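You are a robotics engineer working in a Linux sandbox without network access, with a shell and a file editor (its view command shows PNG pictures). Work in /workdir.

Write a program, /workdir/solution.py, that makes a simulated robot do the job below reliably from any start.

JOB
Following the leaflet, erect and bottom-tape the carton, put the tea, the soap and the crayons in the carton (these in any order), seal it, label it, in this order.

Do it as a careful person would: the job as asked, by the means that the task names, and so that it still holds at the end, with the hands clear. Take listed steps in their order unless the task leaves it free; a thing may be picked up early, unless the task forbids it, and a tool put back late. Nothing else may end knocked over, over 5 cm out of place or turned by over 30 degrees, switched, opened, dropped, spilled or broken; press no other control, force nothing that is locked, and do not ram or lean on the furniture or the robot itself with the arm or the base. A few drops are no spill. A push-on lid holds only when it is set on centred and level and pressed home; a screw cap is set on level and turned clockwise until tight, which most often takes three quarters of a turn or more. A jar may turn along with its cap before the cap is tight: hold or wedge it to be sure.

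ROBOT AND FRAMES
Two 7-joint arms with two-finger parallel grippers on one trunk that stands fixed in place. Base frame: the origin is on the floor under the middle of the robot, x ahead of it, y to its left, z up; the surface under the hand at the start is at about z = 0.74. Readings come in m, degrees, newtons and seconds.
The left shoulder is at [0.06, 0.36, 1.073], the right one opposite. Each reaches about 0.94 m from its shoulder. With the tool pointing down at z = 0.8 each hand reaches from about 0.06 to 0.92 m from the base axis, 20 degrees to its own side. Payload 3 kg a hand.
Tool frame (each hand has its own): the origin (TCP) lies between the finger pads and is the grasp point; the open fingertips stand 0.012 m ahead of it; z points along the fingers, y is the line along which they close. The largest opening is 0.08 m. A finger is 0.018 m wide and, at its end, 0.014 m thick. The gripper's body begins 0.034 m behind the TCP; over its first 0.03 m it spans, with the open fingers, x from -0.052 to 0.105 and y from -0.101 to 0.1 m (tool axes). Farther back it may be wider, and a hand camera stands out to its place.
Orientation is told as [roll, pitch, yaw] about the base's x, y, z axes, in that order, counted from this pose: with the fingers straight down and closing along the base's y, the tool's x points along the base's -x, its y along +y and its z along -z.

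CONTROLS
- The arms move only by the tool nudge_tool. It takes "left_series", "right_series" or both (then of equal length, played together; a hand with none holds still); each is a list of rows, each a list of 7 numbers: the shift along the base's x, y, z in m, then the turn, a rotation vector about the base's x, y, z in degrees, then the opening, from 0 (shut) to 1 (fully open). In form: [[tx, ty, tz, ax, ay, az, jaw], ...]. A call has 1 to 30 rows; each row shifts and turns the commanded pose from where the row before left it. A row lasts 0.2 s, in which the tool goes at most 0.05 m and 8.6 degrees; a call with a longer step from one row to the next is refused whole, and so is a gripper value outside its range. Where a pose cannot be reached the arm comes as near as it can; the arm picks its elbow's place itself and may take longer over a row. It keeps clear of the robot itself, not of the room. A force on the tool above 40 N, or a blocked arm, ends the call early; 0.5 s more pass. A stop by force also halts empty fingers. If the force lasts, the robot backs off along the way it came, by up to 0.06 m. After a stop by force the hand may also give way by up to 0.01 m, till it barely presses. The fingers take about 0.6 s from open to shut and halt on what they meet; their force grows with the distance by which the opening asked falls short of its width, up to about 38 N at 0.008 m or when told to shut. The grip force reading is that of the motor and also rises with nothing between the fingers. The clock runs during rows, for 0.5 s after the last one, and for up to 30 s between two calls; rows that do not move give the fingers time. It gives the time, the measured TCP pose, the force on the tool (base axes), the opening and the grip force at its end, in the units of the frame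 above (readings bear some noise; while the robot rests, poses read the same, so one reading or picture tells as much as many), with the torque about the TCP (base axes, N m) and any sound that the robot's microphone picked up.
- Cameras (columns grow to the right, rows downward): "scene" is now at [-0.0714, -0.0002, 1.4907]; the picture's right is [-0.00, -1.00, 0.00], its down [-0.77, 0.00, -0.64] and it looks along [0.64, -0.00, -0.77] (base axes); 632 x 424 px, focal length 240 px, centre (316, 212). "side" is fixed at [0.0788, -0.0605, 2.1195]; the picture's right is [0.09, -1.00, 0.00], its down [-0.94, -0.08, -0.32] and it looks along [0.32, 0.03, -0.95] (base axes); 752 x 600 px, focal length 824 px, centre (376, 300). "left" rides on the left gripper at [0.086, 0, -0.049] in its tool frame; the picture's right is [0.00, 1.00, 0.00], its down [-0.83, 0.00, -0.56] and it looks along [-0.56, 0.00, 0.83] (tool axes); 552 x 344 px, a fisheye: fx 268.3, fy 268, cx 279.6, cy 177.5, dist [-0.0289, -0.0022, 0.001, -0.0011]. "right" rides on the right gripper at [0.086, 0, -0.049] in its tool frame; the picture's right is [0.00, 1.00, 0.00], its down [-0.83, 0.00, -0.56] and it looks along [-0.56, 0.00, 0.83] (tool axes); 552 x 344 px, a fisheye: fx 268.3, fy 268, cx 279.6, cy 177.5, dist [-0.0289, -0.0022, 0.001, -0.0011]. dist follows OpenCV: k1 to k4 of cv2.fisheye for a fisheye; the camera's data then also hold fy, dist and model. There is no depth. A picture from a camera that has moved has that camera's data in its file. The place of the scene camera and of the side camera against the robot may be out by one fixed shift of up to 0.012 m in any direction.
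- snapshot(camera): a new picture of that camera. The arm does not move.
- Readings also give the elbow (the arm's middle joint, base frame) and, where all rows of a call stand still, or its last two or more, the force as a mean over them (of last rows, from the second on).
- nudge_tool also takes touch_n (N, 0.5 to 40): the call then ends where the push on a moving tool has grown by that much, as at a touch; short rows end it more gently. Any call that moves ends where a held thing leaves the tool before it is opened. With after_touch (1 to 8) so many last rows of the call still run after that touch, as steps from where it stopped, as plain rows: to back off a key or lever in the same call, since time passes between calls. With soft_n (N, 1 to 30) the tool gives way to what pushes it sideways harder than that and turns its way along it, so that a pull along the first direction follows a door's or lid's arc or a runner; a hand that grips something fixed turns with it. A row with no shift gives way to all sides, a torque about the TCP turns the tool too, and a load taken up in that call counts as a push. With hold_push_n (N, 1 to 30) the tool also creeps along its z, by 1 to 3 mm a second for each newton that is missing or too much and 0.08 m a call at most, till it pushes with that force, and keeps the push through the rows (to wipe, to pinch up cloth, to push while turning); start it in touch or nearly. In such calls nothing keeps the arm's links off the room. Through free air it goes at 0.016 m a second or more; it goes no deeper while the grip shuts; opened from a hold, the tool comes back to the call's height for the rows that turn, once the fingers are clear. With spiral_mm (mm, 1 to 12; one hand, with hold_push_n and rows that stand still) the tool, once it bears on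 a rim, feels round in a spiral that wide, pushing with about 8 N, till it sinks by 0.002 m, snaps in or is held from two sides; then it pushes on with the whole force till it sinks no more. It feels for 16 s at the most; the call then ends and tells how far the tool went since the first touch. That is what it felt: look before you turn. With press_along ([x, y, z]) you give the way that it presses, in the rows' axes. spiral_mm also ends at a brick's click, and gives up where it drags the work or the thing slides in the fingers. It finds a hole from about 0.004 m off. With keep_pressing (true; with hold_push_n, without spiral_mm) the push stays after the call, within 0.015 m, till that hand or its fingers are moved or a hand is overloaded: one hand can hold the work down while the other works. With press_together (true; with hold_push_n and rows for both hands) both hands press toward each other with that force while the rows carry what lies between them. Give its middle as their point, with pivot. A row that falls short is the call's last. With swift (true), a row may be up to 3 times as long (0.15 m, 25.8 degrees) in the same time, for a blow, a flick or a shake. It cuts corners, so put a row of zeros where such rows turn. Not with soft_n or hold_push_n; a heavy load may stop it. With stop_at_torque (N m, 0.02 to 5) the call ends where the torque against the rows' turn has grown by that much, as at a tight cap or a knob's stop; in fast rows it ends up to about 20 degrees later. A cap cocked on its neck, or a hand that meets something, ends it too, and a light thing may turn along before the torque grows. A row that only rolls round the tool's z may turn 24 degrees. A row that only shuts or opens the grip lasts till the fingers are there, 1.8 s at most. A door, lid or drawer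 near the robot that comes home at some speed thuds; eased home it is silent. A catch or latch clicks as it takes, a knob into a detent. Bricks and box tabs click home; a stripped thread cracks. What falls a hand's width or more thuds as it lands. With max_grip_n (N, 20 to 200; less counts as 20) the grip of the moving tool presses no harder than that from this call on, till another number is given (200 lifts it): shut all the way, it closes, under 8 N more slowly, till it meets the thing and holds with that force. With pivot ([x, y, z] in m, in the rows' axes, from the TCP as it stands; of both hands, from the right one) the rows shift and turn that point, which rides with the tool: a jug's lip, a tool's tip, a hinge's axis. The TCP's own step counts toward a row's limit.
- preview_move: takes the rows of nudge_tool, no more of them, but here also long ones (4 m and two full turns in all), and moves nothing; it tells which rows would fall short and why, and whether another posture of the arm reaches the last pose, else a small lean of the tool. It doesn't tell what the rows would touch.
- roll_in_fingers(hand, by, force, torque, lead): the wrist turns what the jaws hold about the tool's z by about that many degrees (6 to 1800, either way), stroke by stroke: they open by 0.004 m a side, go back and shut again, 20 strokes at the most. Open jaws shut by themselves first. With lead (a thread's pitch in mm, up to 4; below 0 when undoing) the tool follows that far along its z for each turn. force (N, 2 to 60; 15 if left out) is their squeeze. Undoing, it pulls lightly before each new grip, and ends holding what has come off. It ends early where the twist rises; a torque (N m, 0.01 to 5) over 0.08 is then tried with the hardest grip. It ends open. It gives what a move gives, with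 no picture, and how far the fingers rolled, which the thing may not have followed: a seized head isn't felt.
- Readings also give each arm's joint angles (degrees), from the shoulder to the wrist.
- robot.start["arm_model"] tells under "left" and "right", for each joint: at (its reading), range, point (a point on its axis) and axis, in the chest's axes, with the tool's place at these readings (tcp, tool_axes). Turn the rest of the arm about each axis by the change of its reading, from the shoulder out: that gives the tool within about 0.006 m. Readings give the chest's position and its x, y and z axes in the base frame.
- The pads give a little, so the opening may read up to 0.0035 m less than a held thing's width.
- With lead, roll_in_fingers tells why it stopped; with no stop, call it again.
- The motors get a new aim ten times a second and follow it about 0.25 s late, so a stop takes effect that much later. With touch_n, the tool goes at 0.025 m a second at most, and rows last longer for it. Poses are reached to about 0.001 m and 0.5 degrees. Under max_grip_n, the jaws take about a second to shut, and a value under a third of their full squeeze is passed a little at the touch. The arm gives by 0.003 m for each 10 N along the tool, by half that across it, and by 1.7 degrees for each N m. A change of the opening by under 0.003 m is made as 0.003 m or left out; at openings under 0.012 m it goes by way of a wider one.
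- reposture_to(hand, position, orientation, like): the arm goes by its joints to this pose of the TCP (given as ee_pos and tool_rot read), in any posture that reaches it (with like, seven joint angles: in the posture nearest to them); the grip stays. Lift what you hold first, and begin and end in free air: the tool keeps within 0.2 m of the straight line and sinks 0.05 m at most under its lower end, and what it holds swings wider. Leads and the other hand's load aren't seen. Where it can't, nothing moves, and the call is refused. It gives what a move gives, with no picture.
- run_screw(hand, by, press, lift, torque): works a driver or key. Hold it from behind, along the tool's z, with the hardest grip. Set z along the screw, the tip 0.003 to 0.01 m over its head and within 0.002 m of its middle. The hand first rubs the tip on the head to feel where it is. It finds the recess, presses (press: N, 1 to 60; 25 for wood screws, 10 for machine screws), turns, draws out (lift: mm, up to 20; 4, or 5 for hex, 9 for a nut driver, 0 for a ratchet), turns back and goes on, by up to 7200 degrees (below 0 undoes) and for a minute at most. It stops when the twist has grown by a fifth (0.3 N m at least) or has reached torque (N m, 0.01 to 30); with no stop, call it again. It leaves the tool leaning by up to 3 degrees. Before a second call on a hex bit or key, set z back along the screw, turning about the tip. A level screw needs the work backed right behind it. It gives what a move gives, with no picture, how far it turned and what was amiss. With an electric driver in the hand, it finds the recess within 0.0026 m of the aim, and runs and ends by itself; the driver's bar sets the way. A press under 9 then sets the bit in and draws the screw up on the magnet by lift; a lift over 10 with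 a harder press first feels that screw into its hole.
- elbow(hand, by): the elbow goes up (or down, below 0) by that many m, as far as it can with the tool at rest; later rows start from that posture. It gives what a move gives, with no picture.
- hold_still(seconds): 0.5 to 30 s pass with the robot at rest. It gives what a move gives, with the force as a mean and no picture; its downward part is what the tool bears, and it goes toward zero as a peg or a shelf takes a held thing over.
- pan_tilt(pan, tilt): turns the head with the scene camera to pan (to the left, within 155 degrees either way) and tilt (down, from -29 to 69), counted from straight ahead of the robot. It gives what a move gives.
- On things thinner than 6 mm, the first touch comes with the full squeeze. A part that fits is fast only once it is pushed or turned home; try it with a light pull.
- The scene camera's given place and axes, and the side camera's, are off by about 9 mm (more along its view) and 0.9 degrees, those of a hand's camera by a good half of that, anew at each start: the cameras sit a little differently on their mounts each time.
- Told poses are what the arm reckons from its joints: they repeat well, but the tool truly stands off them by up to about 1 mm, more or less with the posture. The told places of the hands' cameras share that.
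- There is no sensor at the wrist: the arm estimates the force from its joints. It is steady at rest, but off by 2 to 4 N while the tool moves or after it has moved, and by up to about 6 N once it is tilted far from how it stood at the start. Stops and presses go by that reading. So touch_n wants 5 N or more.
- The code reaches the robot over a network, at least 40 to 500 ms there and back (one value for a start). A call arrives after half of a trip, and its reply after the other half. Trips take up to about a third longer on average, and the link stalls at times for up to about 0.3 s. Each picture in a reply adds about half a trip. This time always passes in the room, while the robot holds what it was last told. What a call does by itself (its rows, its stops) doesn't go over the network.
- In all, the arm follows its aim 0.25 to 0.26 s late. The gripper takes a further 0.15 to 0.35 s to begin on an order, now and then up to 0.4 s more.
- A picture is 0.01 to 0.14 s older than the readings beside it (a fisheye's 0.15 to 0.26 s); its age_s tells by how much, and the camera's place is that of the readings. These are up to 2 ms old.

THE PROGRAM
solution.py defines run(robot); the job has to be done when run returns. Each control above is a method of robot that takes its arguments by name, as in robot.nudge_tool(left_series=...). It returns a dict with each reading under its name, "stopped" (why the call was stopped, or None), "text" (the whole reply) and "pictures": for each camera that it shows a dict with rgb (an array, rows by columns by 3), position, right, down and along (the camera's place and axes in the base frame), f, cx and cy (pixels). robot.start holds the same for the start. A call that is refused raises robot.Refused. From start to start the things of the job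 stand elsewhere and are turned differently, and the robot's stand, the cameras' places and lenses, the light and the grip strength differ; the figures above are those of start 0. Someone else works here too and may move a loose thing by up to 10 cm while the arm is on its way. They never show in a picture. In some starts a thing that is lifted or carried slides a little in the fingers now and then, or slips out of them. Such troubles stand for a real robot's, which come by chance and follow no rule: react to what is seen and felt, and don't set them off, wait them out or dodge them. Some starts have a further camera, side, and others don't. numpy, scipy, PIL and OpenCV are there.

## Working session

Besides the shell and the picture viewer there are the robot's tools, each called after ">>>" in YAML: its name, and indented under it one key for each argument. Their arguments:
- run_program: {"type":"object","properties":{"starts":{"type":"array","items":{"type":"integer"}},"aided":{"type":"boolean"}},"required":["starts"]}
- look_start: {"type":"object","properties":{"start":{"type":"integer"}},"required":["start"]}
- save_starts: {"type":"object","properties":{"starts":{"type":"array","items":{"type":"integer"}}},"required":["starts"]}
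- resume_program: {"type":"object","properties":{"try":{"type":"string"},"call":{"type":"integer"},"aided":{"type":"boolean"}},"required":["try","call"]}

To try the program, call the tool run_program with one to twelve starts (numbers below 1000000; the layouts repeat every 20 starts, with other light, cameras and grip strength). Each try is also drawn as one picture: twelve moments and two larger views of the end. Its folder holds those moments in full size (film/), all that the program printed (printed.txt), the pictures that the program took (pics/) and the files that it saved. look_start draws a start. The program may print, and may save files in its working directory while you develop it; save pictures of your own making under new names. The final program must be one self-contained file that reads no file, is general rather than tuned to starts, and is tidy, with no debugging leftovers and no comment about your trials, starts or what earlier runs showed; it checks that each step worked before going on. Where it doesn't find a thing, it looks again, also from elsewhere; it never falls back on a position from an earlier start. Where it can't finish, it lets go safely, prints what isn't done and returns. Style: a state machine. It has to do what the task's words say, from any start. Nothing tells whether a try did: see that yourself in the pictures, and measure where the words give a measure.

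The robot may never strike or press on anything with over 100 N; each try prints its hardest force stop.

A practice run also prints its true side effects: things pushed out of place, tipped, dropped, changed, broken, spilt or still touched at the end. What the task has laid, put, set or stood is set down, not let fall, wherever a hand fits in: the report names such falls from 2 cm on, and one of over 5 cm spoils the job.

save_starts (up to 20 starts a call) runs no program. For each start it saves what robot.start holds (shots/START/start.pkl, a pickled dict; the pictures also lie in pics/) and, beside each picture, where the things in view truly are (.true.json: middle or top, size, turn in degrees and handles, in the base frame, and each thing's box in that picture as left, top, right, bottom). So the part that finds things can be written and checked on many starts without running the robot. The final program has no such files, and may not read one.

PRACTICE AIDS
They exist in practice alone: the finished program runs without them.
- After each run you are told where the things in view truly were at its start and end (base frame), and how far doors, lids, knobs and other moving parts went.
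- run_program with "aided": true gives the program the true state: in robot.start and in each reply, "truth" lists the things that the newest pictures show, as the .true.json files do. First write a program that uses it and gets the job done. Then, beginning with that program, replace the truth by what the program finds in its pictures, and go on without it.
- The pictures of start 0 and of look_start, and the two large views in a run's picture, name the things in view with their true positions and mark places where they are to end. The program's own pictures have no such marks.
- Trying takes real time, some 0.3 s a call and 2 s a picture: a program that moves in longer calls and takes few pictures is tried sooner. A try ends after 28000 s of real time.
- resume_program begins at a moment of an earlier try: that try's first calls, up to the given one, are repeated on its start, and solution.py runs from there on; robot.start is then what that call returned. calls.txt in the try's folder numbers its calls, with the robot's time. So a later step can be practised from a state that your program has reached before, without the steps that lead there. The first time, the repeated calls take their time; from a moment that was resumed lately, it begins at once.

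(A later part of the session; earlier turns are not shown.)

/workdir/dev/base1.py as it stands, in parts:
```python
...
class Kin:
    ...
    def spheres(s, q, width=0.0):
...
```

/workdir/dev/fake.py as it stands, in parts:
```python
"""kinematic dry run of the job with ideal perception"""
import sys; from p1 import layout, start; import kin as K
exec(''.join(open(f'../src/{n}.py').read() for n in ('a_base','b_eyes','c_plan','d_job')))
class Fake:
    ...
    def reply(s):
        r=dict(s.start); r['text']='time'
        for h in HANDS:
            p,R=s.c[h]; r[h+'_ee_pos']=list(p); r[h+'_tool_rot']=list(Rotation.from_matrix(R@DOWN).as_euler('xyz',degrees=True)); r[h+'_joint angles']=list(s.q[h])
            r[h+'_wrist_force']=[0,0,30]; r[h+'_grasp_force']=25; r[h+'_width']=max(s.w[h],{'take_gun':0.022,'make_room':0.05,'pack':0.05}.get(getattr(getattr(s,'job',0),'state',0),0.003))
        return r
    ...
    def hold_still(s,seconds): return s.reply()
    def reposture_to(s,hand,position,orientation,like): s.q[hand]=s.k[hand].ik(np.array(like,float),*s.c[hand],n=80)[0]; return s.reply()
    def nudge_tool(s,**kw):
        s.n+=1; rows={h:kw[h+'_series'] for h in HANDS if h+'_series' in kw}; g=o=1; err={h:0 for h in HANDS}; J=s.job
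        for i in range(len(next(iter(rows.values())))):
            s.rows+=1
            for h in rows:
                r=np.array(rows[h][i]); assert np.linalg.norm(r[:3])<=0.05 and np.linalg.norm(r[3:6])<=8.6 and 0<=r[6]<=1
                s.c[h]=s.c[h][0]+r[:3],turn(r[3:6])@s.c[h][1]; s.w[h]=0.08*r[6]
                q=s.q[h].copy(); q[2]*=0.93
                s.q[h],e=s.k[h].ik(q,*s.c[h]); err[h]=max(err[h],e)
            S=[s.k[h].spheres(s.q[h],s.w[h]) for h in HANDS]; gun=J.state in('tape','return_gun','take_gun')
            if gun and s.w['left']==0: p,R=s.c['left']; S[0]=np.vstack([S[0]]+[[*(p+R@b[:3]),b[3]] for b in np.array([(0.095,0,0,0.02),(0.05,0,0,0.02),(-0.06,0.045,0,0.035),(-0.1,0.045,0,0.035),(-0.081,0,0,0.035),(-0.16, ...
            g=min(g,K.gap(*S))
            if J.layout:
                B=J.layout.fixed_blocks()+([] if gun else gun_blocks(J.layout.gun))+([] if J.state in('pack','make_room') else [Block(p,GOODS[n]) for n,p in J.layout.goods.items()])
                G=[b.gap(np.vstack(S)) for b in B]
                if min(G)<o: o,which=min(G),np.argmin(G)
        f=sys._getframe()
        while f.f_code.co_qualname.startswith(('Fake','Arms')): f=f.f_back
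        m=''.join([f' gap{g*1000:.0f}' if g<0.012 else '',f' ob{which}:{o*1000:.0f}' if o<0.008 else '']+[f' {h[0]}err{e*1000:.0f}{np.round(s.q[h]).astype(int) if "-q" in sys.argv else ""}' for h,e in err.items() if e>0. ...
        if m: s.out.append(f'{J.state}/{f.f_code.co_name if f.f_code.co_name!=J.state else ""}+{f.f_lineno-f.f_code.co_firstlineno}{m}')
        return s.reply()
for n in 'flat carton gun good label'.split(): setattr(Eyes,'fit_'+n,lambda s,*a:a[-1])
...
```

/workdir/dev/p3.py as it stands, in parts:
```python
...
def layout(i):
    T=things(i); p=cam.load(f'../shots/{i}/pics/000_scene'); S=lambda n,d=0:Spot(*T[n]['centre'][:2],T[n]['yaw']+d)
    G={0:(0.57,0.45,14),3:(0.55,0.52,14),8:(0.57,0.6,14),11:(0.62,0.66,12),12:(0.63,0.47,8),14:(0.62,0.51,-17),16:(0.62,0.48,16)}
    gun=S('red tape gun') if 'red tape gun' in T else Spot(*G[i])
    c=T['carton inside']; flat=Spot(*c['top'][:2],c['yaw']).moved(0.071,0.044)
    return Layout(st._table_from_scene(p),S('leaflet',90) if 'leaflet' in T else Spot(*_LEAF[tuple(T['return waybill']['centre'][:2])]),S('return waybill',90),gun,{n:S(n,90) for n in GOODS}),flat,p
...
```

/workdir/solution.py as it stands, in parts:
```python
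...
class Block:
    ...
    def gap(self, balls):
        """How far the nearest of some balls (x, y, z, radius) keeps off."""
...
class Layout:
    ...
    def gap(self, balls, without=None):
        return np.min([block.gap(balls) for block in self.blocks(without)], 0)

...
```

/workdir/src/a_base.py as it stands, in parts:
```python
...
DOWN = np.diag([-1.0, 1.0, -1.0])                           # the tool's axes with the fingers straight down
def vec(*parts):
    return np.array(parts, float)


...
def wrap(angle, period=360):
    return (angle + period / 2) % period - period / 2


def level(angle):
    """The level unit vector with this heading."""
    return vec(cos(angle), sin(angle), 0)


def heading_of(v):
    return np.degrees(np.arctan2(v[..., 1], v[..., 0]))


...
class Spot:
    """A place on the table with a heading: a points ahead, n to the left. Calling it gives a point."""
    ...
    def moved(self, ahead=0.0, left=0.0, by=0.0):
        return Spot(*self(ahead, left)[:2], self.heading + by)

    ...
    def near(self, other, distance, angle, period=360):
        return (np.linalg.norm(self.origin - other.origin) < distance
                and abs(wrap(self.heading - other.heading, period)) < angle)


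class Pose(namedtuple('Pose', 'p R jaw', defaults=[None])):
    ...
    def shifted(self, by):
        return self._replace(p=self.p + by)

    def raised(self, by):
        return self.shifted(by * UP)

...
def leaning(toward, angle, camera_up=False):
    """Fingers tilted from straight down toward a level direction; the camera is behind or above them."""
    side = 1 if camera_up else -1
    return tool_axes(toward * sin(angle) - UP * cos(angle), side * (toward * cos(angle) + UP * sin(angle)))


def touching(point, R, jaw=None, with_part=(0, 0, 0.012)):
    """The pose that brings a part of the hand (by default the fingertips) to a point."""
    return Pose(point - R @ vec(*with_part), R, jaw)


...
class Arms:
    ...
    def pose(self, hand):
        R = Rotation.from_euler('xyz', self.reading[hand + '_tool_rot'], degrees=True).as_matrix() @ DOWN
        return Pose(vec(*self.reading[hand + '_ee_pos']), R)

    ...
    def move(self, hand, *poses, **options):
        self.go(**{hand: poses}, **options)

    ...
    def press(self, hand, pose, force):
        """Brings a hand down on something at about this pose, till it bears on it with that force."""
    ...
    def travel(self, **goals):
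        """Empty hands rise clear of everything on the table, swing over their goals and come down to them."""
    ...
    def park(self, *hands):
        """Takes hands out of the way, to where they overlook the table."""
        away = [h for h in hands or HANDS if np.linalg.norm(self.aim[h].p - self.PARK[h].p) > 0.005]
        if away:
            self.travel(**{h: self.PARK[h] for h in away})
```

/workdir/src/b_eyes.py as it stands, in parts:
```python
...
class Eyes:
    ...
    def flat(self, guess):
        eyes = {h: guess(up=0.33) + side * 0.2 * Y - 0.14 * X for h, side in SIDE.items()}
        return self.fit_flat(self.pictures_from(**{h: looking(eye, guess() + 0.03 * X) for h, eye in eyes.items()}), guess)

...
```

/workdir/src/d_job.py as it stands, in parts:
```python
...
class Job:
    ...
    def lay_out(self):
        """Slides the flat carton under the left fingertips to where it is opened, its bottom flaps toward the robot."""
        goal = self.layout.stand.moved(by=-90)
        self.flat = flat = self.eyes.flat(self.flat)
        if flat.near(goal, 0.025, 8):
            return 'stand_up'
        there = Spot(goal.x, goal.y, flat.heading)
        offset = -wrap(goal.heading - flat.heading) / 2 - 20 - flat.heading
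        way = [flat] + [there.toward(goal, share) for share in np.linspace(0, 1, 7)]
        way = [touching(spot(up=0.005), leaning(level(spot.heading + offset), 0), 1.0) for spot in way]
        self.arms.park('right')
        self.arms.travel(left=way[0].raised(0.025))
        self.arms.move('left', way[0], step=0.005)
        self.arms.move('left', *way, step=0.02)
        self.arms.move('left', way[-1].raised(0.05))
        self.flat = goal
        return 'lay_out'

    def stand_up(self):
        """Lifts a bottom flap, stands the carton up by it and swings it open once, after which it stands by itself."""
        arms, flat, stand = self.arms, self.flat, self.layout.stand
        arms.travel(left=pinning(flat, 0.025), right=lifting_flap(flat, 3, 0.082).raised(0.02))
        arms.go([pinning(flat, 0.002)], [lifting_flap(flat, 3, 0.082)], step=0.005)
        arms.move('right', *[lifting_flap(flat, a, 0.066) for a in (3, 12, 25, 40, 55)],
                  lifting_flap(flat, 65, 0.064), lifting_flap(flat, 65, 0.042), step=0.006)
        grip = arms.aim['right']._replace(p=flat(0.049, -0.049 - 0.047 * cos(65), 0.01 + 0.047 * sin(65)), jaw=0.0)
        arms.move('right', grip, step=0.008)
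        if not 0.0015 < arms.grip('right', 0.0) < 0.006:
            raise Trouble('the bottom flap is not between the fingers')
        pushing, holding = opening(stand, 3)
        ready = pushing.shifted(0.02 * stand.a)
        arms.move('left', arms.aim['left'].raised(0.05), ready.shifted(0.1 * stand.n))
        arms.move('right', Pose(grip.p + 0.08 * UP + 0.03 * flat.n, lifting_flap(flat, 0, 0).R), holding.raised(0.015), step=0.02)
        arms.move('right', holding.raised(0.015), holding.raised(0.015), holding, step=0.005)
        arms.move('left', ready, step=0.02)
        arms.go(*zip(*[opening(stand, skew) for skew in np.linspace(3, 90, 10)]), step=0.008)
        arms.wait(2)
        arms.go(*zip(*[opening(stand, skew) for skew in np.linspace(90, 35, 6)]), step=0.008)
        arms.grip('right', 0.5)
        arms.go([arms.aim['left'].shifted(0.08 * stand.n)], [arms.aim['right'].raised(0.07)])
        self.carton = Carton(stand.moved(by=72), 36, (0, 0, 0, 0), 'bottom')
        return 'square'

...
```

```bash
cd /workdir; python3 - <<'EOF'
s=open('src/d_job.py').read()
a=s.index("        if flat.near(goal, 0.025, 8):"); b=s.index("    def stand_up(")
s=s[:a]+'''        if flat.near(goal, 0.025, 10):
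            return 'stand_up'
        by = wrap(goal.heading - flat.heading)
        by += 3 * np.sign(by)                           # the card lags behind the fingers
        yaw = -60 - by / 2
        if not flat.near(goal, 0.04, 180):              # both fingers bear only if they slide abreast
            yaw += wrap(heading_of(goal.origin - flat.origin) - yaw, 180)
            yaw += 180 * (yaw < -185) - 180 * (yaw > 55)
            by = np.clip(yaw + by, -185, 55) - yaw
        way = [flat] + [Spot(goal.x, goal.y, flat.heading + part) for part in np.linspace(0, by, 7)]
        self.flat = way[-1]
        way = [touching(spot(0.02, 0, 0.011), leaning(level(yaw + spot.heading - flat.heading), 0), 1.0) for spot in way]
        arms.park('right')
        arms.travel(left=way[0].raised(0.025))
        arms.press('left', way[0], 11)
        arms.move('left', *[pose.shifted(arms.aim['left'].p - way[0].p) for pose in way], step=0.02)
        arms.move('left', way[-1].raised(0.05))
        return 'lay_out'

'''+s[b:]
s=s.replace("        goal = self.layout.stand.moved(by=-90)\n","        arms, goal = self.arms, self.layout.stand.moved(by=-90)\n")
open('src/d_job.py','w').write(s)
s=open('dev/fake.py').read()
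s=s.replace("import sys; from p1 import layout, start; import kin as K\nexec(''.join(open(f'../src/{n}.py').read() for n in ('a_base','b_eyes','c_plan','d_job')))","import sys; from p3 import *; import kin as K\nst.LW=float(os.environ.get('LW',1))")
s=s.replace("s.q[hand]=s.k[hand].ik(np.array(like,float),*s.c[hand],n=80)[0]; return s.reply()","""
        c=vec(*position),Rotation.from_euler('xyz',orientation,degrees=True).as_matrix()@DOWN; k=s.k[hand]
        q,e=k.ik(np.clip(like,k.lim[:,0],k.lim[:,1]),*c,n=80); o='left' if hand=='right' else 'right'; So=s.k[o].spheres(s.q[o],s.w[o])
        Q=np.linspace(s.q[hand],q,9); g=min(K.gap(k.spheres(a,s.w[hand]),So) for a in Q); P=np.array([k.fk(a)[0] for a in Q]); sink=min(P[0,2],P[-1,2])-P[:,2].min()
        wide=np.linalg.norm(P-np.linspace(P[0],P[-1],9),axis=1).max()
        if e>0.002 or g<0.006 or sink>0.05: s.note(f' REFUSED{hand[0]}(e{e*1000:.0f} g{g*1000:.0f} s{sink*1000:.0f})'); raise s.Refused
        if s.job.state=='take_gun' and s.w['left']==0 and wide>0.03: s.note(f' wide{wide*1000:.0f}')
        s.q[hand]=q; s.c[hand]=c; s.rows+=12; return s.reply()
    def elbow(s,hand,by):
        k=s.k[hand]
        for _ in range(80):
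            p,R,P,A=k.fk(s.q[hand]); n=np.linalg.svd(np.c_[np.cross(A,p-P),A].T)[2][-1]
            C=[k.ik(s.q[hand]+d*n,*s.c[hand])[0] for d in(5,-5)]; Z=[k.fk(c)[2][3,2] for c in C]
            if max(Z)<P[3,2]+3e-4: break
            s.q[hand]=C[np.argmax(Z)]
        return s.reply()
    def note(s,m):
        f=sys._getframe(); J=s.job
        while f.f_code.co_qualname.startswith(('Fake','Arms')) or f.f_code.co_name=='roll': f=f.f_back
        if m: s.out.append(f'{J.state}/{f.f_code.co_name if f.f_code.co_name!=J.state else ""}+{f.f_lineno-f.f_code.co_firstlineno}{m}')""")
s=s.replace("q=s.q[h].copy(); q[2]*=0.93","q=s.q[h].copy()")
s=s.replace("err[h]=max(err[h],e)","err[h]=max(err[h],e); jump=max(jump,abs(q-s.q[h]).max()); lims|={f'{h[0]}{j+1}' for j in range(7) if abs(s.q[h][j]-s.k[h].lim[j]).min()<0.5}").replace("g=o=1;","g=o=1; jump=0; lims=set();")
a=s.index("        f=sys._getframe()\n        while f.f_code.co_qualname.startswith(('Fake','Arms')): f"); b=s.index("        m=''.join")
s=s[:a]+s[b:]
s=s.replace("""        if m: s.out.append(f'{J.state}/{f.f_code.co_name if f.f_code.co_name!=J.state else ""}+{f.f_lineno-f.f_code.co_firstlineno}{m}')\n        return s.reply()""","""        s.note(m+''.join(' '+l for l in sorted(lims))+(f' jump{jump:.0f}' if jump>35 else '')+(''.join(str(np.round(s.q[h]).astype(int)) for h in rows)+'\\n' if '-'+J.state in sys.argv else ''))\n        return s.reply()""")
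open('dev/fake.py','w').write(s)
EOF
cd dev; (python3 fake.py 0 1 2 3 4 5 6 7 8 9 > /tmp/f0.txt &) ; time python3 fake.py 10 11 12 13 14 15 16 17 18 19 > /tmp/f1.txt; sleep 8; cat /tmp/f0.txt /tmp/f1.txt
```

```text
0 (0.490, -0.030) heading 0.0 stand [ 0.48 -0.02] 251 3088 67 
    fold_sides/+8 gap9; take_gun/+14 REFUSEDl(e0 g256 s133); tape/+11 gap-10 l3; return_gun/+3 l7; spread/+9 gap4; fold_sides/+8 gap10; take_gun/+14 REFUSEDl(e0 g254 s133); tape/+11 gap-14 l3; tape/+25 ob0:-10; tape/+25 ob0:-13; tape/+26 ob0:-10; return_gun/+3 l7; take_label/+7 ob1:5
1 (0.410, 0.270) heading -10.0 stand [0.43 0.14] 244 3044 65 
    fold_sides/+8 gap9; take_gun/+12 l7; tape/pictures_from+3 REFUSEDr(e48 g102 s0); tape/pictures_from+3 REFUSEDr(e48 g102 s0); tape/pictures_from+3 rerr48; tape/pictures_from+3 REFUSEDr(e48 g152 s0); tape/pictures_from+3 rerr49; tape/+25 ob0:-7; tape/+25 ob0:-12; tape/+26 ob0:-7; return_gun/+3 l7 jump51; return_gun/+3 gap8; return_gun/pictures_from+3 gap-19; return_gun/pictures_from+3 REFUSEDl(e0 g0 s0); return_gun/pictures_from+3 REFUSEDr(e0 g0 s0); return_gun/pictures_from+3 REFUSEDl(e0 g0 s0); return_gun/pictures_from+3 gap1; pack/+15 jump43; pack/take_good+1 r4; pack/+15 r4; fold_ends/pictures_from+3 REFUSEDl(e0 g3 s0); fold_sides/+8 gap10; take_gun/+12 l7; tape/pictures_from+3 REFUSEDr(e48 g95 s0); tape/pictures_from+3 REFUSEDr(e48 g95 s0); tape/pictures_from+3 rerr44; tape/pictures_from+3 REFUSEDr(e48 g152 s0); tape/pictures_from+3 rerr44; tape/+25 ob0:-38; tape/+25 ob0:-43; tape/+26 ob0:-38; return_gun/+3 l7 jump49; return_gun/pictures_from+3 gap-3; return_gun/pictures_from+3 REFUSEDl(e0 g0 s0); return_gun/pictures_from+3 REFUSEDr(e0 g0 s0); return_gun/pictures_from+3 REFUSEDl(e0 g0 s0); return_gun/pictures_from+3 gap-9; take_label/+7 ob1:5; stick_label/+6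 rerr9 r7
2 (0.460, 0.230) heading -10.0 stand [0.47 0.19] 262 3156 69 
    fold_sides/+8 gap9; tape/pictures_from+3 REFUSEDr(e24 g103 s0); tape/pictures_from+3 REFUSEDr(e24 g103 s0); tape/pictures_from+3 rerr24; tape/pictures_from+3 REFUSEDr(e24 g142 s0); tape/pictures_from+3 rerr24; tape/+25 ob0:-16; tape/+25 ob0:-21; tape/+26 ob0:-15; return_gun/+3 l7; fold_ends/pictures_from+3 REFUSEDl(e0 g5 s0); fold_sides/+8 gap10; tape/pictures_from+3 REFUSEDr(e24 g91 s0); tape/pictures_from+3 REFUSEDr(e24 g91 s0); tape/pictures_from+3 rerr22; tape/pictures_from+3 REFUSEDr(e24 g142 s0); tape/pictures_from+3 rerr22; tape/+25 ob0:-47; tape/+25 ob0:-52; tape/+26 ob0:-46; return_gun/+3 l7; take_label/+7 ob1:5; stick_label/+6 rerr4 r7 jump43
3 (0.490, 0.110) heading -15.0 stand [0.49 0.11] 259 3141 69 
    fold_sides/+8 gap9; take_gun/+14 wide30; return_gun/+3 l7 jump36; fold_sides/+8 gap10; take_gun/+14 wide30; tape/+25 ob0:8; tape/+25 ob0:3; return_gun/+3 l7 jump36; take_label/+7 ob1:5
4 (0.510, 0.140) heading -10.0 stand [0.5  0.15] 269 3261 71 
    fold_sides/+8 gap9; take_gun/+14 wide34; return_gun/+3 l7; return_gun/+3 l7; fold_sides/+8 gap10; take_gun/+14 wide34; tape/+25 ob0:-10; tape/+25 ob0:-15; tape/+26 ob0:-9; return_gun/+3 l7; return_gun/+3 l7; take_label/+7 ob1:5
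5 (0.530, 0.050) heading 0.0 stand [0.53 0.06] 271 3068 67 
    fold_sides/+10 gap12; fold_sides/+8 gap9; take_gun/+12 l7; take_gun/+14 REFUSEDl(e0 g250 s119); tape/+11 l3; return_gun/+3 lerr78 l1 l7; return_gun/+3 lerr46 l1 l7; return_gun/pictures_from+3 REFUSEDl(e0 g94 s110); return_gun/pictures_from+3 REFUSEDl(e0 g157 s110); return_gun/pictures_from+3 REFUSEDl(e0 g118 s232); return_gun/pictures_from+3 l3; turn_over/+7 REFUSEDl(e0 g167 s135); turn_over/+7 REFUSEDl(e0 g172 s135); turn_over/+7 REFUSEDl(e0 g193 s65); turn_over/pictures_from+3 REFUSEDl(e0 g179 s140); turn_over/pictures_from+3 REFUSEDl(e0 g157 s140); turn_over/pictures_from+3 l3; turn_over/pictures_from+3 REFUSEDl(e0 g137 s202); turn_over/pictures_from+3 l3; spread/+9 REFUSEDl(e0 g123 s139); spread/+9 REFUSEDl(e0 g34 s139); spread/+9 REFUSEDl(e0 g34 s54); spread/+9 gap1; spread/pictures_from+3 REFUSEDl(e0 g108 s128); spread/pictures_from+3 REFUSEDl(e0 g116 s128); spread/pictures_from+3 REFUSEDl(e0 g137 s202); spread/pictures_from+3 l3; pack/+12 REFUSEDl(e0 g272 s114); pack/+12 REFUSEDl(e0 g272 s114); pack/+12 REFUSEDl(e0 g465 s107); pack/+12 l1; pack/pictures_from+3 REFUSEDl(e0 g17 s99); pack/pictures_from+3 REFUSEDl(e0 g167 s99); pack/pictures_from+3 REFUSEDl(e0 g137 s202); pack/take_good+5 r6; pack/take_good+6 r6; pack/+12 REFUSEDl(e0 g327 s114); pack/+12 REFUSEDl(e0 g327 s114); pack/+12 REFUSEDl(e0 g436 s107); pack/+12 l1; pack/pictures_from+3 REFUSEDl(e0 g44 s100); pack/pictures_from+3 REFUSEDl(e0 g167 s100); pack/pictures_from+3 REFUSEDl(e0 g137 s202); pack/+12 REFUSEDl(e0 g401 s114); pack/+12 REFUSEDl(e0 g401 s114); pack/+12 REFUSEDl(e0 g463 s107); pack/+12 l1; pack/pictures_from+3 REFUSEDl(e0 g63 s100); pack/pictures_from+3 REFUSEDl(e0 g167 s100); pack/pictures_from+3 REFUSEDl(e0 g137 s202); fold_ends/+9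 REFUSEDl(e0 g167 s114); fold_ends/+9 REFUSEDl(e0 g37 s114); fold_ends/+9 REFUSEDl(e0 g227 s107); fold_ends/+9 l1; fold_ends/pictures_from+3 REFUSEDl(e0 g29 s100); fold_ends/pictures_from+3 REFUSEDl(e0 g167 s100); fold_ends/pictures_from+3 REFUSEDl(e0 g137 s202); fold_ends/+9 REFUSEDl(e0 g167 s114); fold_ends/+9 REFUSEDl(e0 g94 s114); fold_ends/+9 REFUSEDl(e0 g267 s107); fold_ends/+9 l1; fold_ends/pictures_from+3 REFUSEDl(e0 g56 s100); fold_ends/pictures_from+3 REFUSEDl(e0 g167 s100); fold_ends/pictures_from+3 REFUSEDl(e0 g137 s202); fold_sides/+4 REFUSEDl(e0 g158 s133); fold_sides/+4 REFUSEDl(e0 g104 s133); fold_sides/+8 gap10; take_gun/+12 l7; take_gun/+14 REFUSEDl(e0 g249 s119); tape/+11 gap4 l3; tape/+25 ob0:-13; tape/+25 ob0:-18; tape/+26 ob0:-12; return_gun/+3 lerr78 l1 l7; return_gun/+3 lerr62 l1 l7; return_gun/pictures_from+3 REFUSEDl(e0 g104 s126); return_gun/pictures_from+3 REFUSEDl(e0 g167 s126); return_gun/pictures_from+3 l3; return_gun/pictures_from+3 REFUSEDl(e0 g137 s202); return_gun/pictures_from+3 l3; take_label/+3 REFUSEDl(e0 g167 s114); take_label/+3 REFUSEDl(e0 g167 s114); take_label/+3 REFUSEDl(e0 g351 s107); take_label/+3 l1; take_label/+7 ob1:5; stick_label/+5 REFUSEDl(e0 g263 s72); stick_label/+5 REFUSEDl(e0 g263 s72); stick_label/+5 REFUSEDl(e0 g264 s125); stick_label/+5 l3; stick_label/+14 l3; stick_label/+14 l3; stick_label/pictures_from+3 REFUSEDl(e0 g106 s111); stick_label/pictures_from+3 REFUSEDl(e0 g114 s111); stick_label/pictures_from+3 REFUSEDl(e0 g137 s202); stick_label/pictures_from+3 l3; stick_label/+17 REFUSEDl(e0 g167 s114); stick_label/+17 REFUSEDl(e0 g378 s114); stick_label/+17 REFUSEDl(e0 g463 s107); stick_label/+17 l1
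6 (0.450, 0.160) heading -15.0 stand [0.45 0.16] 243 3053 65 
    fold_sides/+8 gap9; take_gun/+9 l7; take_gun/+12 l7; take_gun/+14 wide42; tape/+25 ob0:6; tape/+25 ob0:1; tape/+26 ob0:7; return_gun/+3 l7 jump60; return_gun/pictures_from+3 jump42; pack/+15 r7; pack/pictures_from+3 REFUSEDr(e0 g6 s54); pack/pictures_from+3 REFUSEDr(e0 g6 s54); pack/pictures_from+3 REFUSEDr(e0 g163 s143); pack/pictures_from+3 REFUSEDr(e0 g163 s183); pack/pictures_from+3 REFUSEDr(e0 g163 s183); pack/pictures_from+3 REFUSEDr(e0 g416 s212); pack/+15 r3 jump56; pack/+16 r3; pack/+17 r3; fold_sides/+8 gap10; take_gun/+9 l7; take_gun/+12 l7; take_gun/+14 wide42; tape/+25 ob0:-25; tape/+25 ob0:-30; tape/+26 ob0:-24; return_gun/+3 l7 jump59; return_gun/pictures_from+3 jump42; take_label/+7 ob1:5
7 (0.450, -0.060) heading 0.0 stand [ 0.47 -0.05] 260 3111 69 
    fold_sides/+8 gap9; take_gun/+12 l7; take_gun/+14 REFUSEDl(e0 g267 s133); tape/+11 gap-15 l3; tape/+25 ob0:6; tape/+25 ob0:1; tape/+26 ob0:6; return_gun/+3 l7; spread/+9 gap8; pack/take_good+1 jump57; pack/take_good+5 r6; pack/take_good+6 r6; pack/+15 rerr177 r6 r7 jump92; pack/+16 rerr142 r7 jump63; fold_sides/+8 gap10; take_gun/+12 l7; take_gun/+14 REFUSEDl(e0 g266 s133); tape/+11 gap-15 l3; tape/+25 ob0:-25; tape/+25 ob0:-30; tape/+26 ob0:-25; return_gun/+3 l7; take_label/+7 ob1:5
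8 (0.470, 0.220) heading -10.0 stand [0.47 0.23] 261 3167 69 
    fold_sides/+8 gap9; tape/pictures_from+3 REFUSEDr(e19 g104 s0); tape/pictures_from+3 REFUSEDr(e19 g104 s0); tape/pictures_from+3 rerr18; tape/pictures_from+3 REFUSEDr(e19 g139 s1); tape/pictures_from+3 rerr18; tape/+25 ob0:-7; tape/+25 ob0:-12; tape/+26 ob0:-6; return_gun/+3 l7; fold_ends/pictures_from+3 REFUSEDl(e0 g6 s0); fold_sides/+8 gap10; tape/pictures_from+3 REFUSEDr(e19 g92 s0); tape/pictures_from+3 REFUSEDr(e19 g92 s0); tape/pictures_from+3 rerr18; tape/pictures_from+3 REFUSEDr(e19 g140 s1); tape/pictures_from+3 rerr19; tape/+25 ob0:-37; tape/+25 ob0:-42; tape/+26 ob0:-37; return_gun/+3 l7; take_label/+7 ob1:5; stick_label/+6 r7
9 (0.470, 0.150) heading -15.0 stand [0.47 0.15] 241 3037 65 
    fold_sides/+8 gap9; take_gun/+14 wide31; return_gun/+3 l7 jump36; pack/take_good+1 jump42; pack/+15 jump43; fold_sides/+8 gap10; take_gun/+14 wide31; tape/+25 ob0:-14; tape/+25 ob0:-19; tape/+26 ob0:-14; return_gun/+3 jump36; take_label/+7 ob1:5
10 (0.540, 0.040) heading 5.0 stand [0.55 0.04] 271 3154 69 
    fold_sides/+10 gap12; fold_sides/+8 gap9; take_gun/+14 REFUSEDl(e0 g244 s129); tape/pictures_from+3 REFUSEDr(e23 g88 s0); tape/pictures_from+3 REFUSEDr(e23 g88 s0); tape/pictures_from+3 rerr20; tape/pictures_from+3 REFUSEDr(e23 g133 s0); tape/pictures_from+3 rerr20; tape/+11 gap1 l3; return_gun/+3 lerr76 l1 l7; return_gun/+3 lerr44 l1 l7; return_gun/pictures_from+3 REFUSEDl(e0 g96 s60); return_gun/pictures_from+3 REFUSEDl(e0 g163 s60); return_gun/pictures_from+3 REFUSEDl(e0 g121 s222); return_gun/pictures_from+3 l3; turn_over/+7 REFUSEDl(e0 g167 s134); turn_over/+7 REFUSEDl(e0 g178 s134); turn_over/+7 REFUSEDl(e0 g193 s79); turn_over/pictures_from+3 REFUSEDl(e0 g185 s143); turn_over/pictures_from+3 REFUSEDl(e0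 g158 s143); turn_over/pictures_from+3 l3; turn_over/pictures_from+3 REFUSEDl(e0 g138 s192); turn_over/pictures_from+3 l3; spread/+9 REFUSEDl(e0 g122 s130); spread/+9 REFUSEDl(e0 g34 s130); spread/+9 gap4; pack/take_good+1 jump58; pack/+15 jump54; fold_sides/+8 gap10; take_gun/+14 REFUSEDl(e0 g243 s129); tape/pictures_from+3 REFUSEDr(e23 g66 s0); tape/pictures_from+3 REFUSEDr(e23 g66 s0); tape/pictures_from+3 rerr22; tape/pictures_from+3 REFUSEDr(e23 g133 s1); tape/pictures_from+3 rerr23; tape/+11 gap-8 l3; tape/+25 ob0:6; return_gun/+3 lerr76 l1 l7; return_gun/+3 lerr44 l1 l7; return_gun/pictures_from+3 REFUSEDl(e0 g108 s74); return_gun/pictures_from+3 REFUSEDl(e0 g167 s74); return_gun/pictures_from+3 REFUSEDl(e0 g139 s192); return_gun/pictures_from+3 l3; take_label/+3 REFUSEDl(e0 g167 s107); take_label/+3 REFUSEDl(e0 g167 s107); take_label/+3 REFUSEDl(e0 g360 s107); take_label/+3 l1; take_label/+7 ob1:5; stick_label/+5 REFUSEDl(e0 g249 s80); stick_label/+5 REFUSEDl(e0 g249 s80); stick_label/+5 REFUSEDl(e0 g247 s149); stick_label/+8 l3; stick_label/+9 l3; stick_label/+14 l3; stick_label/+14 l3; stick_label/pictures_from+3 REFUSEDl(e0 g106 s100); stick_label/pictures_from+3 REFUSEDl(e0 g115 s100); stick_label/pictures_from+3 REFUSEDl(e0 g138 s192); stick_label/pictures_from+3 l3; stick_label/+17 REFUSEDl(e0 g167 s107); stick_label/+17 REFUSEDl(e0 g366 s107); stick_label/+17 REFUSEDl(e0 g463 s107); stick_label/+17 l1
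11 (0.460, 0.240) heading -10.0 stand [0.47 0.2 ] 270 3185 72 
    fold_sides/+8 gap9; tape/pictures_from+3 REFUSEDr(e30 g105 s0); tape/pictures_from+3 REFUSEDr(e30 g105 s0); tape/pictures_from+3 rerr30; tape/pictures_from+3 REFUSEDr(e30 g144 s0); tape/pictures_from+3 rerr30; tape/+25 ob0:-22; tape/+25 ob0:-27; tape/+26 ob0:-21; return_gun/+3 l7; pack/take_good+1 rerr4 r7; pack/take_good+5 r7 jump60; pack/+15 r7; pack/take_good+5 ob1:6; pack/take_good+6 ob1:6; fold_ends/pictures_from+3 REFUSEDl(e0 g3 s0); fold_sides/+8 gap10; tape/pictures_from+3 REFUSEDr(e30 g94 s0); tape/pictures_from+3 REFUSEDr(e30 g94 s0); tape/pictures_from+3 rerr30; tape/pictures_from+3 REFUSEDr(e30 g144 s0); tape/pictures_from+3 rerr30; tape/+25 ob0:-53; tape/+25 ob0:-58; tape/+26 ob0:-52; return_gun/+3 l7; take_label/+7 ob1:5; stick_label/+6 rerr8 r7
12 (0.540, 0.040) heading 5.0 stand [0.55 0.04] 280 3206 72 
    fold_sides/+10 gap12; fold_sides/+8 gap9; take_gun/+14 REFUSEDl(e0 g244 s129); tape/pictures_from+3 REFUSEDr(e23 g89 s0); tape/pictures_from+3 REFUSEDr(e23 g89 s0); tape/pictures_from+3 rerr20; tape/pictures_from+3 REFUSEDr(e23 g133 s0); tape/pictures_from+3 rerr20; tape/+11 gap1 l3; return_gun/+3 lerr87 l1 l7; return_gun/+3 lerr55 l1 l7; return_gun/pictures_from+3 REFUSEDl(e0 g99 s61); return_gun/pictures_from+3 REFUSEDl(e0 g166 s61); return_gun/pictures_from+3 REFUSEDl(e0 g121 s221); return_gun/pictures_from+3 l3; turn_over/+7 REFUSEDl(e0 g167 s134); turn_over/+7 REFUSEDl(e0 g178 s134); turn_over/+7 REFUSEDl(e0 g193 s79); turn_over/pictures_from+3 REFUSEDl(e0 g184 s142); turn_over/pictures_from+3 REFUSEDl(e0 g158 s142); turn_over/pictures_from+3 l3; turn_over/pictures_from+3 REFUSEDl(e0 g139 s192); turn_over/pictures_from+3 l3; spread/+9 REFUSEDl(e0 g122 s129); spread/+9 REFUSEDl(e0 g34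 s129); spread/+9 gap4; fold_sides/+8 gap10; take_gun/+14 REFUSEDl(e0 g243 s129); tape/pictures_from+3 REFUSEDr(e23 g67 s0); tape/pictures_from+3 REFUSEDr(e23 g67 s0); tape/pictures_from+3 rerr22; tape/pictures_from+3 REFUSEDr(e23 g133 s1); tape/pictures_from+3 rerr22; tape/+11 gap-8; tape/+25 ob0:6; return_gun/+3 lerr87 l1 l7; return_gun/+3 lerr55 l1 l7; return_gun/pictures_from+3 REFUSEDl(e0 g109 s76); return_gun/pictures_from+3 REFUSEDl(e0 g167 s76); return_gun/pictures_from+3 l3; return_gun/pictures_from+3 REFUSEDl(e0 g139 s192); return_gun/pictures_from+3 l3; take_label/+3 REFUSEDl(e0 g167 s107); take_label/+3 REFUSEDl(e0 g167 s107); take_label/+3 REFUSEDl(e0 g360 s107); take_label/+3 l1; take_label/+7 ob1:5; stick_label/+5 REFUSEDl(e0 g249 s80); stick_label/+5 REFUSEDl(e0 g249 s80); stick_label/+5 REFUSEDl(e0 g247 s148); stick_label/+8 l3; stick_label/+9 l3; stick_label/+14 l3; stick_label/+14 l3; stick_label/pictures_from+3 REFUSEDl(e0 g106 s99); stick_label/pictures_from+3 REFUSEDl(e0 g115 s99); stick_label/pictures_from+3 REFUSEDl(e0 g139 s192); stick_label/pictures_from+3 l3; stick_label/+17 REFUSEDl(e0 g167 s107); stick_label/+17 REFUSEDl(e0 g366 s107); stick_label/+17 REFUSEDl(e0 g463 s107); stick_label/+17 l1
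13 (0.510, 0.140) heading -10.0 stand [0.52 0.16] 262 3163 69 
    fold_sides/+8 gap9; take_gun/+14 wide34; return_gun/+3 l7; pack/pictures_from+3 REFUSEDr(e25 g159 s0); pack/pictures_from+3 REFUSEDr(e25 g159 s0); pack/pictures_from+3 rerr25; pack/pictures_from+3 rerr16; pack/take_good+1 rerr27 r4; pack/take_good+5 rerr27 r4; pack/take_good+6 rerr25 r4; pack/+15 rerr116 r4; pack/+15 rerr117 r4; pack/+16 rerr117 r4; pack/+17 rerr116 r4; pack/+18 rerr117 r4; pack/pictures_from+3 rerr95 r4; pack/pictures_from+3 REFUSEDl(e0 g0 s0); fold_sides/+8 gap10; take_gun/+14 wide34; tape/+25 ob0:-15; tape/+25 ob0:-20; tape/+26 ob0:-14; return_gun/+3 l7; take_label/+7 ob1:5; stick_label/+6 r7
14 (0.470, 0.030) heading -15.0 stand [0.47 0.03] 289 3238 71 
    make_room/put_aside+11 ob0:8; make_room/take_good+1 jump64; make_room/take_good+5 r7; make_room/take_good+6 r7; lay_out/pictures_from+3 REFUSEDr(e0 g90 s240); lay_out/pictures_from+3 REFUSEDr(e0 g90 s240); fold_sides/+8 gap9; take_gun/+12 l7; take_gun/+14 REFUSEDl(e0 g267 s70); tape/+11 l3; return_gun/+3 lerr166 l1 l7; return_gun/+3 lerr175 l1 l7; return_gun/+4 lerr58 l1 l7; return_gun/+5 lerr58 l1 l7; return_gun/+6 lerr59 l1 l7; return_gun/pictures_from+3 lerr51 l1 l7 jump42; return_gun/pictures_from+3 REFUSEDl(e0 g97 s58); return_gun/pictures_from+3 REFUSEDl(e0 g167 s58); return_gun/pictures_from+3 l3; return_gun/pictures_from+3 REFUSEDl(e0 g121 s260); return_gun/pictures_from+3 l3; turn_over/+7 REFUSEDl(e0 g167 s146); turn_over/+7 REFUSEDl(e0 g145 s146); turn_over/+7 REFUSEDl(e0 g193 s50); turn_over/pictures_from+3 REFUSEDl(e0 g159 s134); turn_over/pictures_from+3 REFUSEDl(e0 g161 s134); turn_over/pictures_from+3 REFUSEDl(e0 g144 s231); turn_over/pictures_from+3 l3; spread/+9 REFUSEDl(e0 g119 s171); spread/+9 REFUSEDl(e0 g34 s171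); spread/+9 REFUSEDl(e0 g34 s79); spread/pictures_from+3 REFUSEDl(e0 g93 s153); spread/pictures_from+3 REFUSEDl(e0 g117 s153); spread/pictures_from+3 l3; spread/pictures_from+3 REFUSEDl(e0 g144 s231); spread/pictures_from+3 l3; pack/+12 REFUSEDl(e0 g344 s135); pack/+12 REFUSEDl(e0 g344 s135); pack/+12 REFUSEDl(e0 g463 s107); pack/+12 l1; pack/pictures_from+3 REFUSEDl(e0 g16 s108); pack/pictures_from+3 REFUSEDl(e0 g167 s108); pack/pictures_from+3 REFUSEDl(e0 g144 s231); pack/pictures_from+3 l3; pack/+12 REFUSEDl(e0 g399 s135); pack/+12 REFUSEDl(e0 g399 s135); pack/+12 REFUSEDl(e0 g464 s107); pack/+12 l1; pack/pictures_from+3 REFUSEDl(e0 g55 s108); pack/pictures_from+3 REFUSEDl(e0 g167 s108); pack/pictures_from+3 REFUSEDl(e0 g144 s231); pack/pictures_from+3 l3; pack/+12 REFUSEDl(e0 g288 s135); pack/+12 REFUSEDl(e0 g288 s135); pack/+12 REFUSEDl(e0 g440 s107); pack/+12 l1; pack/pictures_from+3 REFUSEDl(e0 g60 s108); pack/pictures_from+3 REFUSEDl(e0 g167 s108); pack/pictures_from+3 REFUSEDl(e0 g144 s231); pack/pictures_from+3 l3; fold_ends/+9 REFUSEDl(e0 g167 s135); fold_ends/+9 REFUSEDl(e0 g9 s135); fold_ends/+9 REFUSEDl(e0 g207 s107); fold_ends/+9 l1; fold_ends/pictures_from+3 REFUSEDl(e0 g22 s108); fold_ends/pictures_from+3 REFUSEDl(e0 g167 s108); fold_ends/pictures_from+3 REFUSEDl(e0 g144 s231); fold_ends/pictures_from+3 l3; fold_ends/+9 REFUSEDl(e0 g167 s135); fold_ends/+9 REFUSEDl(e0 g115 s135); fold_ends/+9 REFUSEDl(e0 g304 s107); fold_ends/+9 l1; fold_ends/pictures_from+3 REFUSEDl(e0 g63 s108); fold_ends/pictures_from+3 REFUSEDl(e0 g167 s108); fold_ends/pictures_from+3 REFUSEDl(e0 g144 s231); fold_ends/pictures_from+3 l3; fold_sides/+4 REFUSEDl(e0 g153 s131); fold_sides/+4 REFUSEDl(e0 g68 s131); fold_sides/+8 gap10; take_gun/+12 l7; take_gun/+14 REFUSEDl(e0 g266 s70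); tape/+11 l3; tape/+25 ob0:-14 l3; tape/+25 ob0:-19 l3; tape/+26 ob0:-14 l3; return_gun/+3 lerr166 l1 l7; return_gun/+3 lerr175 l1 l7; return_gun/+4 lerr58 l1 l7; return_gun/+5 lerr58 l1 l7; return_gun/+6 lerr59 l1 l7; return_gun/pictures_from+3 lerr51 l1 l7 jump42; return_gun/pictures_from+3 REFUSEDl(e0 g84 s72); return_gun/pictures_from+3 REFUSEDl(e0 g167 s72); return_gun/pictures_from+3 REFUSEDl(e0 g144 s231); return_gun/pictures_from+3 l3; take_label/+3 REFUSEDl(e0 g167 s135); take_label/+3 REFUSEDl(e0 g167 s135); take_label/+3 REFUSEDl(e0 g348 s107); take_label/+3 l1; take_label/+7 ob1:5; stick_label/+5 REFUSEDl(e0 g209 s60); stick_label/+5 REFUSEDl(e0 g209 s60); stick_label/+5 REFUSEDl(e0 g218 s89); stick_label/+9 l3; stick_label/+14 l3; stick_label/+14 l3; stick_label/pictures_from+3 REFUSEDl(e0 g106 s146); stick_label/pictures_from+3 REFUSEDl(e0 g108 s146); stick_label/pictures_from+3 REFUSEDl(e0 g144 s231); stick_label/pictures_from+3 l3; stick_label/+17 REFUSEDl(e0 g167 s135); stick_label/+17 REFUSEDl(e0 g369 s135); stick_label/+17 REFUSEDl(e0 g463 s107); stick_label/+17 l1
15 (0.450, -0.010) heading -15.0 stand [0.45 0.08] 259 3154 69 
    fold_sides/+8 gap9; take_gun/+14 REFUSEDl(e0 g267 s98); tape/+11 l3; return_gun/+3 lerr32 l7 jump55; return_gun/+3 l7; pack/take_good+1 jump38; pack/+15 r7 jump39; fold_sides/+8 gap10; take_gun/+14 REFUSEDl(e0 g266 s98); tape/+11 l3; return_gun/+3 lerr38 l1 l7 jump55; return_gun/+3 l7; take_label/+7 ob1:5
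16 (0.530, 0.040) heading 5.0 stand [0.53 0.05] 293 3222 71 
    fold_sides/+10 gap12; fold_sides/+8 gap9; take_gun/+14 REFUSEDl(e0 g245 s129); tape/pictures_from+3 REFUSEDr(e23 g86 s0); tape/pictures_from+3 REFUSEDr(e23 g86 s0); tape/pictures_from+3 rerr20; tape/pictures_from+3 REFUSEDr(e23 g133 s0); tape/pictures_from+3 rerr20; tape/+11 gap0 l3; tape/+25 ob0:6; tape/+25 ob0:1; tape/+26 ob0:6; return_gun/+3 lerr70 l1 l7; return_gun/+3 lerr19 l1 l7; return_gun/pictures_from+3 REFUSEDl(e0 g101 s66); return_gun/pictures_from+3 REFUSEDl(e0 g166 s66); return_gun/pictures_from+3 l3; return_gun/pictures_from+3 REFUSEDl(e0 g120 s229); return_gun/pictures_from+3 l3; turn_over/+7 REFUSEDl(e0 g167 s143); turn_over/+7 REFUSEDl(e0 g176 s143); turn_over/+7 REFUSEDl(e0 g193 s90); turn_over/+9 l3; turn_over/+10 l3; turn_over/pictures_from+3 REFUSEDl(e0 g187 s155); turn_over/pictures_from+3 REFUSEDl(e0 g155 s155); turn_over/pictures_from+3 l3; turn_over/pictures_from+3 REFUSEDl(e0 g139 s199); turn_over/pictures_from+3 l3; spread/+9 REFUSEDl(e0 g119 s139); spread/+9 REFUSEDl(e0 g34 s139); spread/+9 REFUSEDl(e0 g34 s60); spread/+9 gap-4; spread/pictures_from+3 REFUSEDl(e0 g110 s133); spread/pictures_from+3 REFUSEDl(e0 g118 s133); spread/pictures_from+3 REFUSEDl(e0 g139 s199); spread/pictures_from+3 l3; pack/+12 REFUSEDl(e0 g266 s112); pack/+12 REFUSEDl(e0 g266 s112); pack/+12 REFUSEDl(e0 g465 s107); pack/+12 l1; pack/pictures_from+3 REFUSEDl(e0 g16 s99); pack/pictures_from+3 REFUSEDl(e0 g167 s99); pack/pictures_from+3 REFUSEDl(e0 g139 s199); pack/pictures_from+3 l3; pack/+12 REFUSEDl(e0 g418 s112); pack/+12 REFUSEDl(e0 g418 s112); pack/+12 REFUSEDl(e0 g464 s107); pack/+12 l1; pack/pictures_from+3 REFUSEDl(e0 g53 s99); pack/pictures_from+3 REFUSEDl(e0 g167 s99); pack/pictures_from+3 REFUSEDl(e0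 g139 s199); pack/pictures_from+3 l3; pack/+12 REFUSEDl(e0 g395 s112); pack/+12 REFUSEDl(e0 g395 s112); pack/+12 REFUSEDl(e0 g463 s107); pack/+12 l1; pack/pictures_from+3 REFUSEDl(e0 g58 s99); pack/pictures_from+3 REFUSEDl(e0 g167 s99); pack/pictures_from+3 REFUSEDl(e0 g139 s199); pack/pictures_from+3 l3; fold_ends/+9 REFUSEDl(e0 g167 s112); fold_ends/+9 REFUSEDl(e0 g47 s112); fold_ends/+9 REFUSEDl(e0 g240 s107); fold_ends/+9 l1; fold_ends/pictures_from+3 REFUSEDl(e0 g35 s99); fold_ends/pictures_from+3 REFUSEDl(e0 g167 s99); fold_ends/pictures_from+3 REFUSEDl(e0 g139 s199); fold_ends/pictures_from+3 l3; fold_ends/+9 REFUSEDl(e0 g167 s112); fold_ends/+9 REFUSEDl(e0 g86 s112); fold_ends/+9 REFUSEDl(e0 g268 s107); fold_ends/+9 l1; fold_ends/pictures_from+3 REFUSEDl(e0 g55 s99); fold_ends/pictures_from+3 REFUSEDl(e0 g167 s99); fold_ends/pictures_from+3 REFUSEDl(e0 g139 s199); fold_ends/pictures_from+3 l3; fold_sides/+4 REFUSEDl(e0 g157 s148); fold_sides/+4 REFUSEDl(e0 g109 s148); fold_sides/+4 REFUSEDl(e0 g160 s69); fold_sides/+8 gap10; fold_sides/pictures_from+3 REFUSEDl(e0 g129 s149); fold_sides/pictures_from+3 REFUSEDl(e0 g151 s149); fold_sides/pictures_from+3 l3; fold_sides/pictures_from+3 REFUSEDl(e0 g139 s199); fold_sides/pictures_from+3 l3; take_gun/pictures_from+3 REFUSEDl(e0 g167 s102); take_gun/pictures_from+3 REFUSEDl(e0 g167 s102); take_gun/+14 REFUSEDl(e0 g244 s129); tape/pictures_from+3 REFUSEDr(e23 g67 s0); tape/pictures_from+3 REFUSEDr(e23 g67 s0); tape/pictures_from+3 rerr22; tape/pictures_from+3 REFUSEDr(e23 g132 s2); tape/pictures_from+3 rerr22; tape/+11 gap-9 l3; tape/+25 ob0:-25; tape/+25 ob0:-30; tape/+26 ob0:-25; return_gun/+3 lerr70 l1 l7; return_gun/+3 lerr38 l1 l7; return_gun/pictures_from+3 REFUSEDl(e0 g110 s81); return_gun/pictures_from+3 REFUSEDl(e0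 g167 s81); return_gun/pictures_from+3 REFUSEDl(e0 g139 s199); return_gun/pictures_from+3 l3; take_label/+3 REFUSEDl(e0 g167 s112); take_label/+3 REFUSEDl(e0 g167 s112); take_label/+3 REFUSEDl(e0 g358 s107); take_label/+3 l1; take_label/+7 ob1:5; stick_label/+5 REFUSEDl(e0 g260 s84); stick_label/+5 REFUSEDl(e0 g260 s84); stick_label/+5 REFUSEDl(e0 g263 s158); stick_label/+8 l3; stick_label/+9 l3; stick_label/+14 l3; stick_label/+14 l3; stick_label/pictures_from+3 REFUSEDl(e0 g106 s111); stick_label/pictures_from+3 REFUSEDl(e0 g114 s111); stick_label/pictures_from+3 REFUSEDl(e0 g139 s199); stick_label/pictures_from+3 l3; stick_label/+17 REFUSEDl(e0 g167 s112); stick_label/+17 REFUSEDl(e0 g368 s112); stick_label/+17 REFUSEDl(e0 g463 s107); stick_label/+17 l1
17 (0.380, 0.300) heading -10.0 stand [0.38 0.25] 252 3083 67 
    lay_out/pictures_from+3 l4; lay_out/pictures_from+3 l4; place_tube/+7 l4; place_tube/+8 l4; place_tube/+10 l4; fold_sides/+8 gap9; take_gun/+9 l7; tape/pictures_from+3 REFUSEDr(e66 g84 s0); tape/pictures_from+3 REFUSEDr(e66 g84 s0); tape/pictures_from+3 rerr66; tape/pictures_from+3 REFUSEDr(e66 g159 s0); tape/pictures_from+3 rerr66; tape/+25 ob0:-7; tape/+25 ob0:-12; tape/+26 ob0:-7; return_gun/+3 jump48; return_gun/pictures_from+3 l7; turn_over/+11 ob2:4; pack/pictures_from+3 REFUSEDl(e0 g-3 s0); pack/take_good+1 r4 jump67; pack/take_good+5 r5; pack/take_good+6 r5; pack/+15 rerr313 r1 r5 r6 jump45; pack/+16 rerr318 r1 r6; pack/+17 rerr318 r1 r6; pack/+18 rerr311 r1 r6; pack/pictures_from+3 rerr287 r1 r6; pack/take_good+1 r4; pack/take_good+5 r4 jump40; pack/+15 r4 jump59; fold_ends/+9 gap2; fold_ends/+10 gap-5; fold_ends/pictures_from+3 REFUSEDl(e0 g-6 s0); fold_sides/+8 gap10; take_gun/+9 l7; tape/pictures_from+3 REFUSEDr(e66 g69 s0); tape/pictures_from+3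 REFUSEDr(e66 g69 s0); tape/pictures_from+3 rerr65; tape/pictures_from+3 REFUSEDr(e66 g159 s0); tape/pictures_from+3 rerr65; tape/+25 ob0:-38; tape/+25 ob0:-43; tape/+26 ob0:-38; return_gun/+3 jump48; take_label/+7 ob1:5; stick_label/+6 rerr14 r7
18 (0.440, -0.060) heading 0.0 stand [ 0.47 -0.  ] 259 3137 69 
    fold_sides/+8 gap9; take_gun/+14 REFUSEDl(e0 g270 s133); tape/+11 gap-15 l3; tape/+25 ob0:-13; tape/+25 ob0:-18; tape/+26 ob0:-13; return_gun/+3 l7; spread/+9 gap9; fold_sides/+8 gap10; take_gun/+14 REFUSEDl(e0 g269 s133); tape/+11 gap-14; tape/+25 ob0:-44; tape/+25 ob0:-49; tape/+26 ob0:-44; return_gun/+3 l7; take_label/+7 ob1:5
19 (0.410, 0.280) heading -10.0 stand [0.42 0.23] 263 3137 67 
    fold_sides/+8 gap9; take_gun/+5 l7 jump82; tape/pictures_from+3 REFUSEDr(e54 g100 s0); tape/pictures_from+3 REFUSEDr(e54 g100 s0); tape/pictures_from+3 rerr54; tape/pictures_from+3 REFUSEDr(e54 g155 s0); tape/pictures_from+3 rerr55; return_gun/+3 l7; return_gun/pictures_from+3 REFUSEDl(e0 g60 s162); return_gun/pictures_from+3 REFUSEDl(e0 g69 s162); return_gun/pictures_from+3 REFUSEDl(e0 g79 s254); return_gun/pictures_from+3 l1; turn_over/+7 REFUSEDl(e0 g137 s154); turn_over/+7 REFUSEDl(e0 g129 s154); turn_over/+7 REFUSEDl(e0 g176 s86); turn_over/+9 l1; pack/pictures_from+3 REFUSEDl(e0 g3 s0); pack/take_good+1 rerr11 r2 r7; pack/take_good+5 rerr18 r2 r7; pack/take_good+6 rerr18 r2 r7; pack/+15 rerr13 r2 r7; pack/+16 r2; pack/+17 r2; pack/pictures_from+3 REFUSEDl(e0 g-15 s0); pack/pictures_from+3 REFUSEDr(e0 g48 s103); pack/pictures_from+3 REFUSEDl(e0 g-15 s0); pack/pictures_from+3 gap-10; pack/pictures_from+3 REFUSEDr(e0 g-12 s103); pack/pictures_from+3 gap-14; pack/pictures_from+3 REFUSEDr(e0 g115 s73); pack/pictures_from+3 REFUSEDr(e0 g117 s102); pack/pictures_from+3 REFUSEDr(e0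 g117 s102); pack/pictures_from+3 r1; pack/pictures_from+3 REFUSEDr(e0 g268 s214); pack/pictures_from+3 r1; pack/pictures_from+3 REFUSEDl(e0 g4 s0); fold_ends/pictures_from+3 REFUSEDl(e0 g1 s0); fold_sides/+8 gap10; take_gun/+5 l7 jump82; tape/pictures_from+3 REFUSEDr(e54 g98 s0); tape/pictures_from+3 REFUSEDr(e54 g98 s0); tape/pictures_from+3 rerr54; tape/pictures_from+3 REFUSEDr(e54 g156 s0); tape/pictures_from+3 rerr54; tape/+25 ob0:-13; tape/+25 ob0:-18; tape/+26 ob0:-12; return_gun/+3 l7; return_gun/pictures_from+3 REFUSEDl(e0 g47 s179); return_gun/pictures_from+3 REFUSEDl(e0 g97 s179); return_gun/pictures_from+3 REFUSEDl(e0 g103 s221); return_gun/pictures_from+3 l1; take_label/+3 REFUSEDl(e0 g112 s170); take_label/+3 REFUSEDl(e0 g112 s170); take_label/+3 REFUSEDl(e0 g112 s107); take_label/+3 l1; take_label/+7 ob1:5; stick_label/+5 REFUSEDl(e0 g259 s52); stick_label/+5 REFUSEDl(e0 g259 s52); stick_label/+5 REFUSEDl(e0 g259 s91); stick_label/+6 rerr12 r7; stick_label/pictures_from+3 REFUSEDl(e0 g106 s194); stick_label/pictures_from+3 REFUSEDl(e0 g82 s194); stick_label/pictures_from+3 REFUSEDl(e0 g103 s221); stick_label/pictures_from+3 l1; stick_label/+17 REFUSEDl(e0 g112 s170); stick_label/+17 REFUSEDl(e0 g463 s170); stick_label/+17 REFUSEDl(e0 g463 s107); stick_label/+17 l1
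real	2m28.284s
user	2m5.870s
sys	0m13.434s
```

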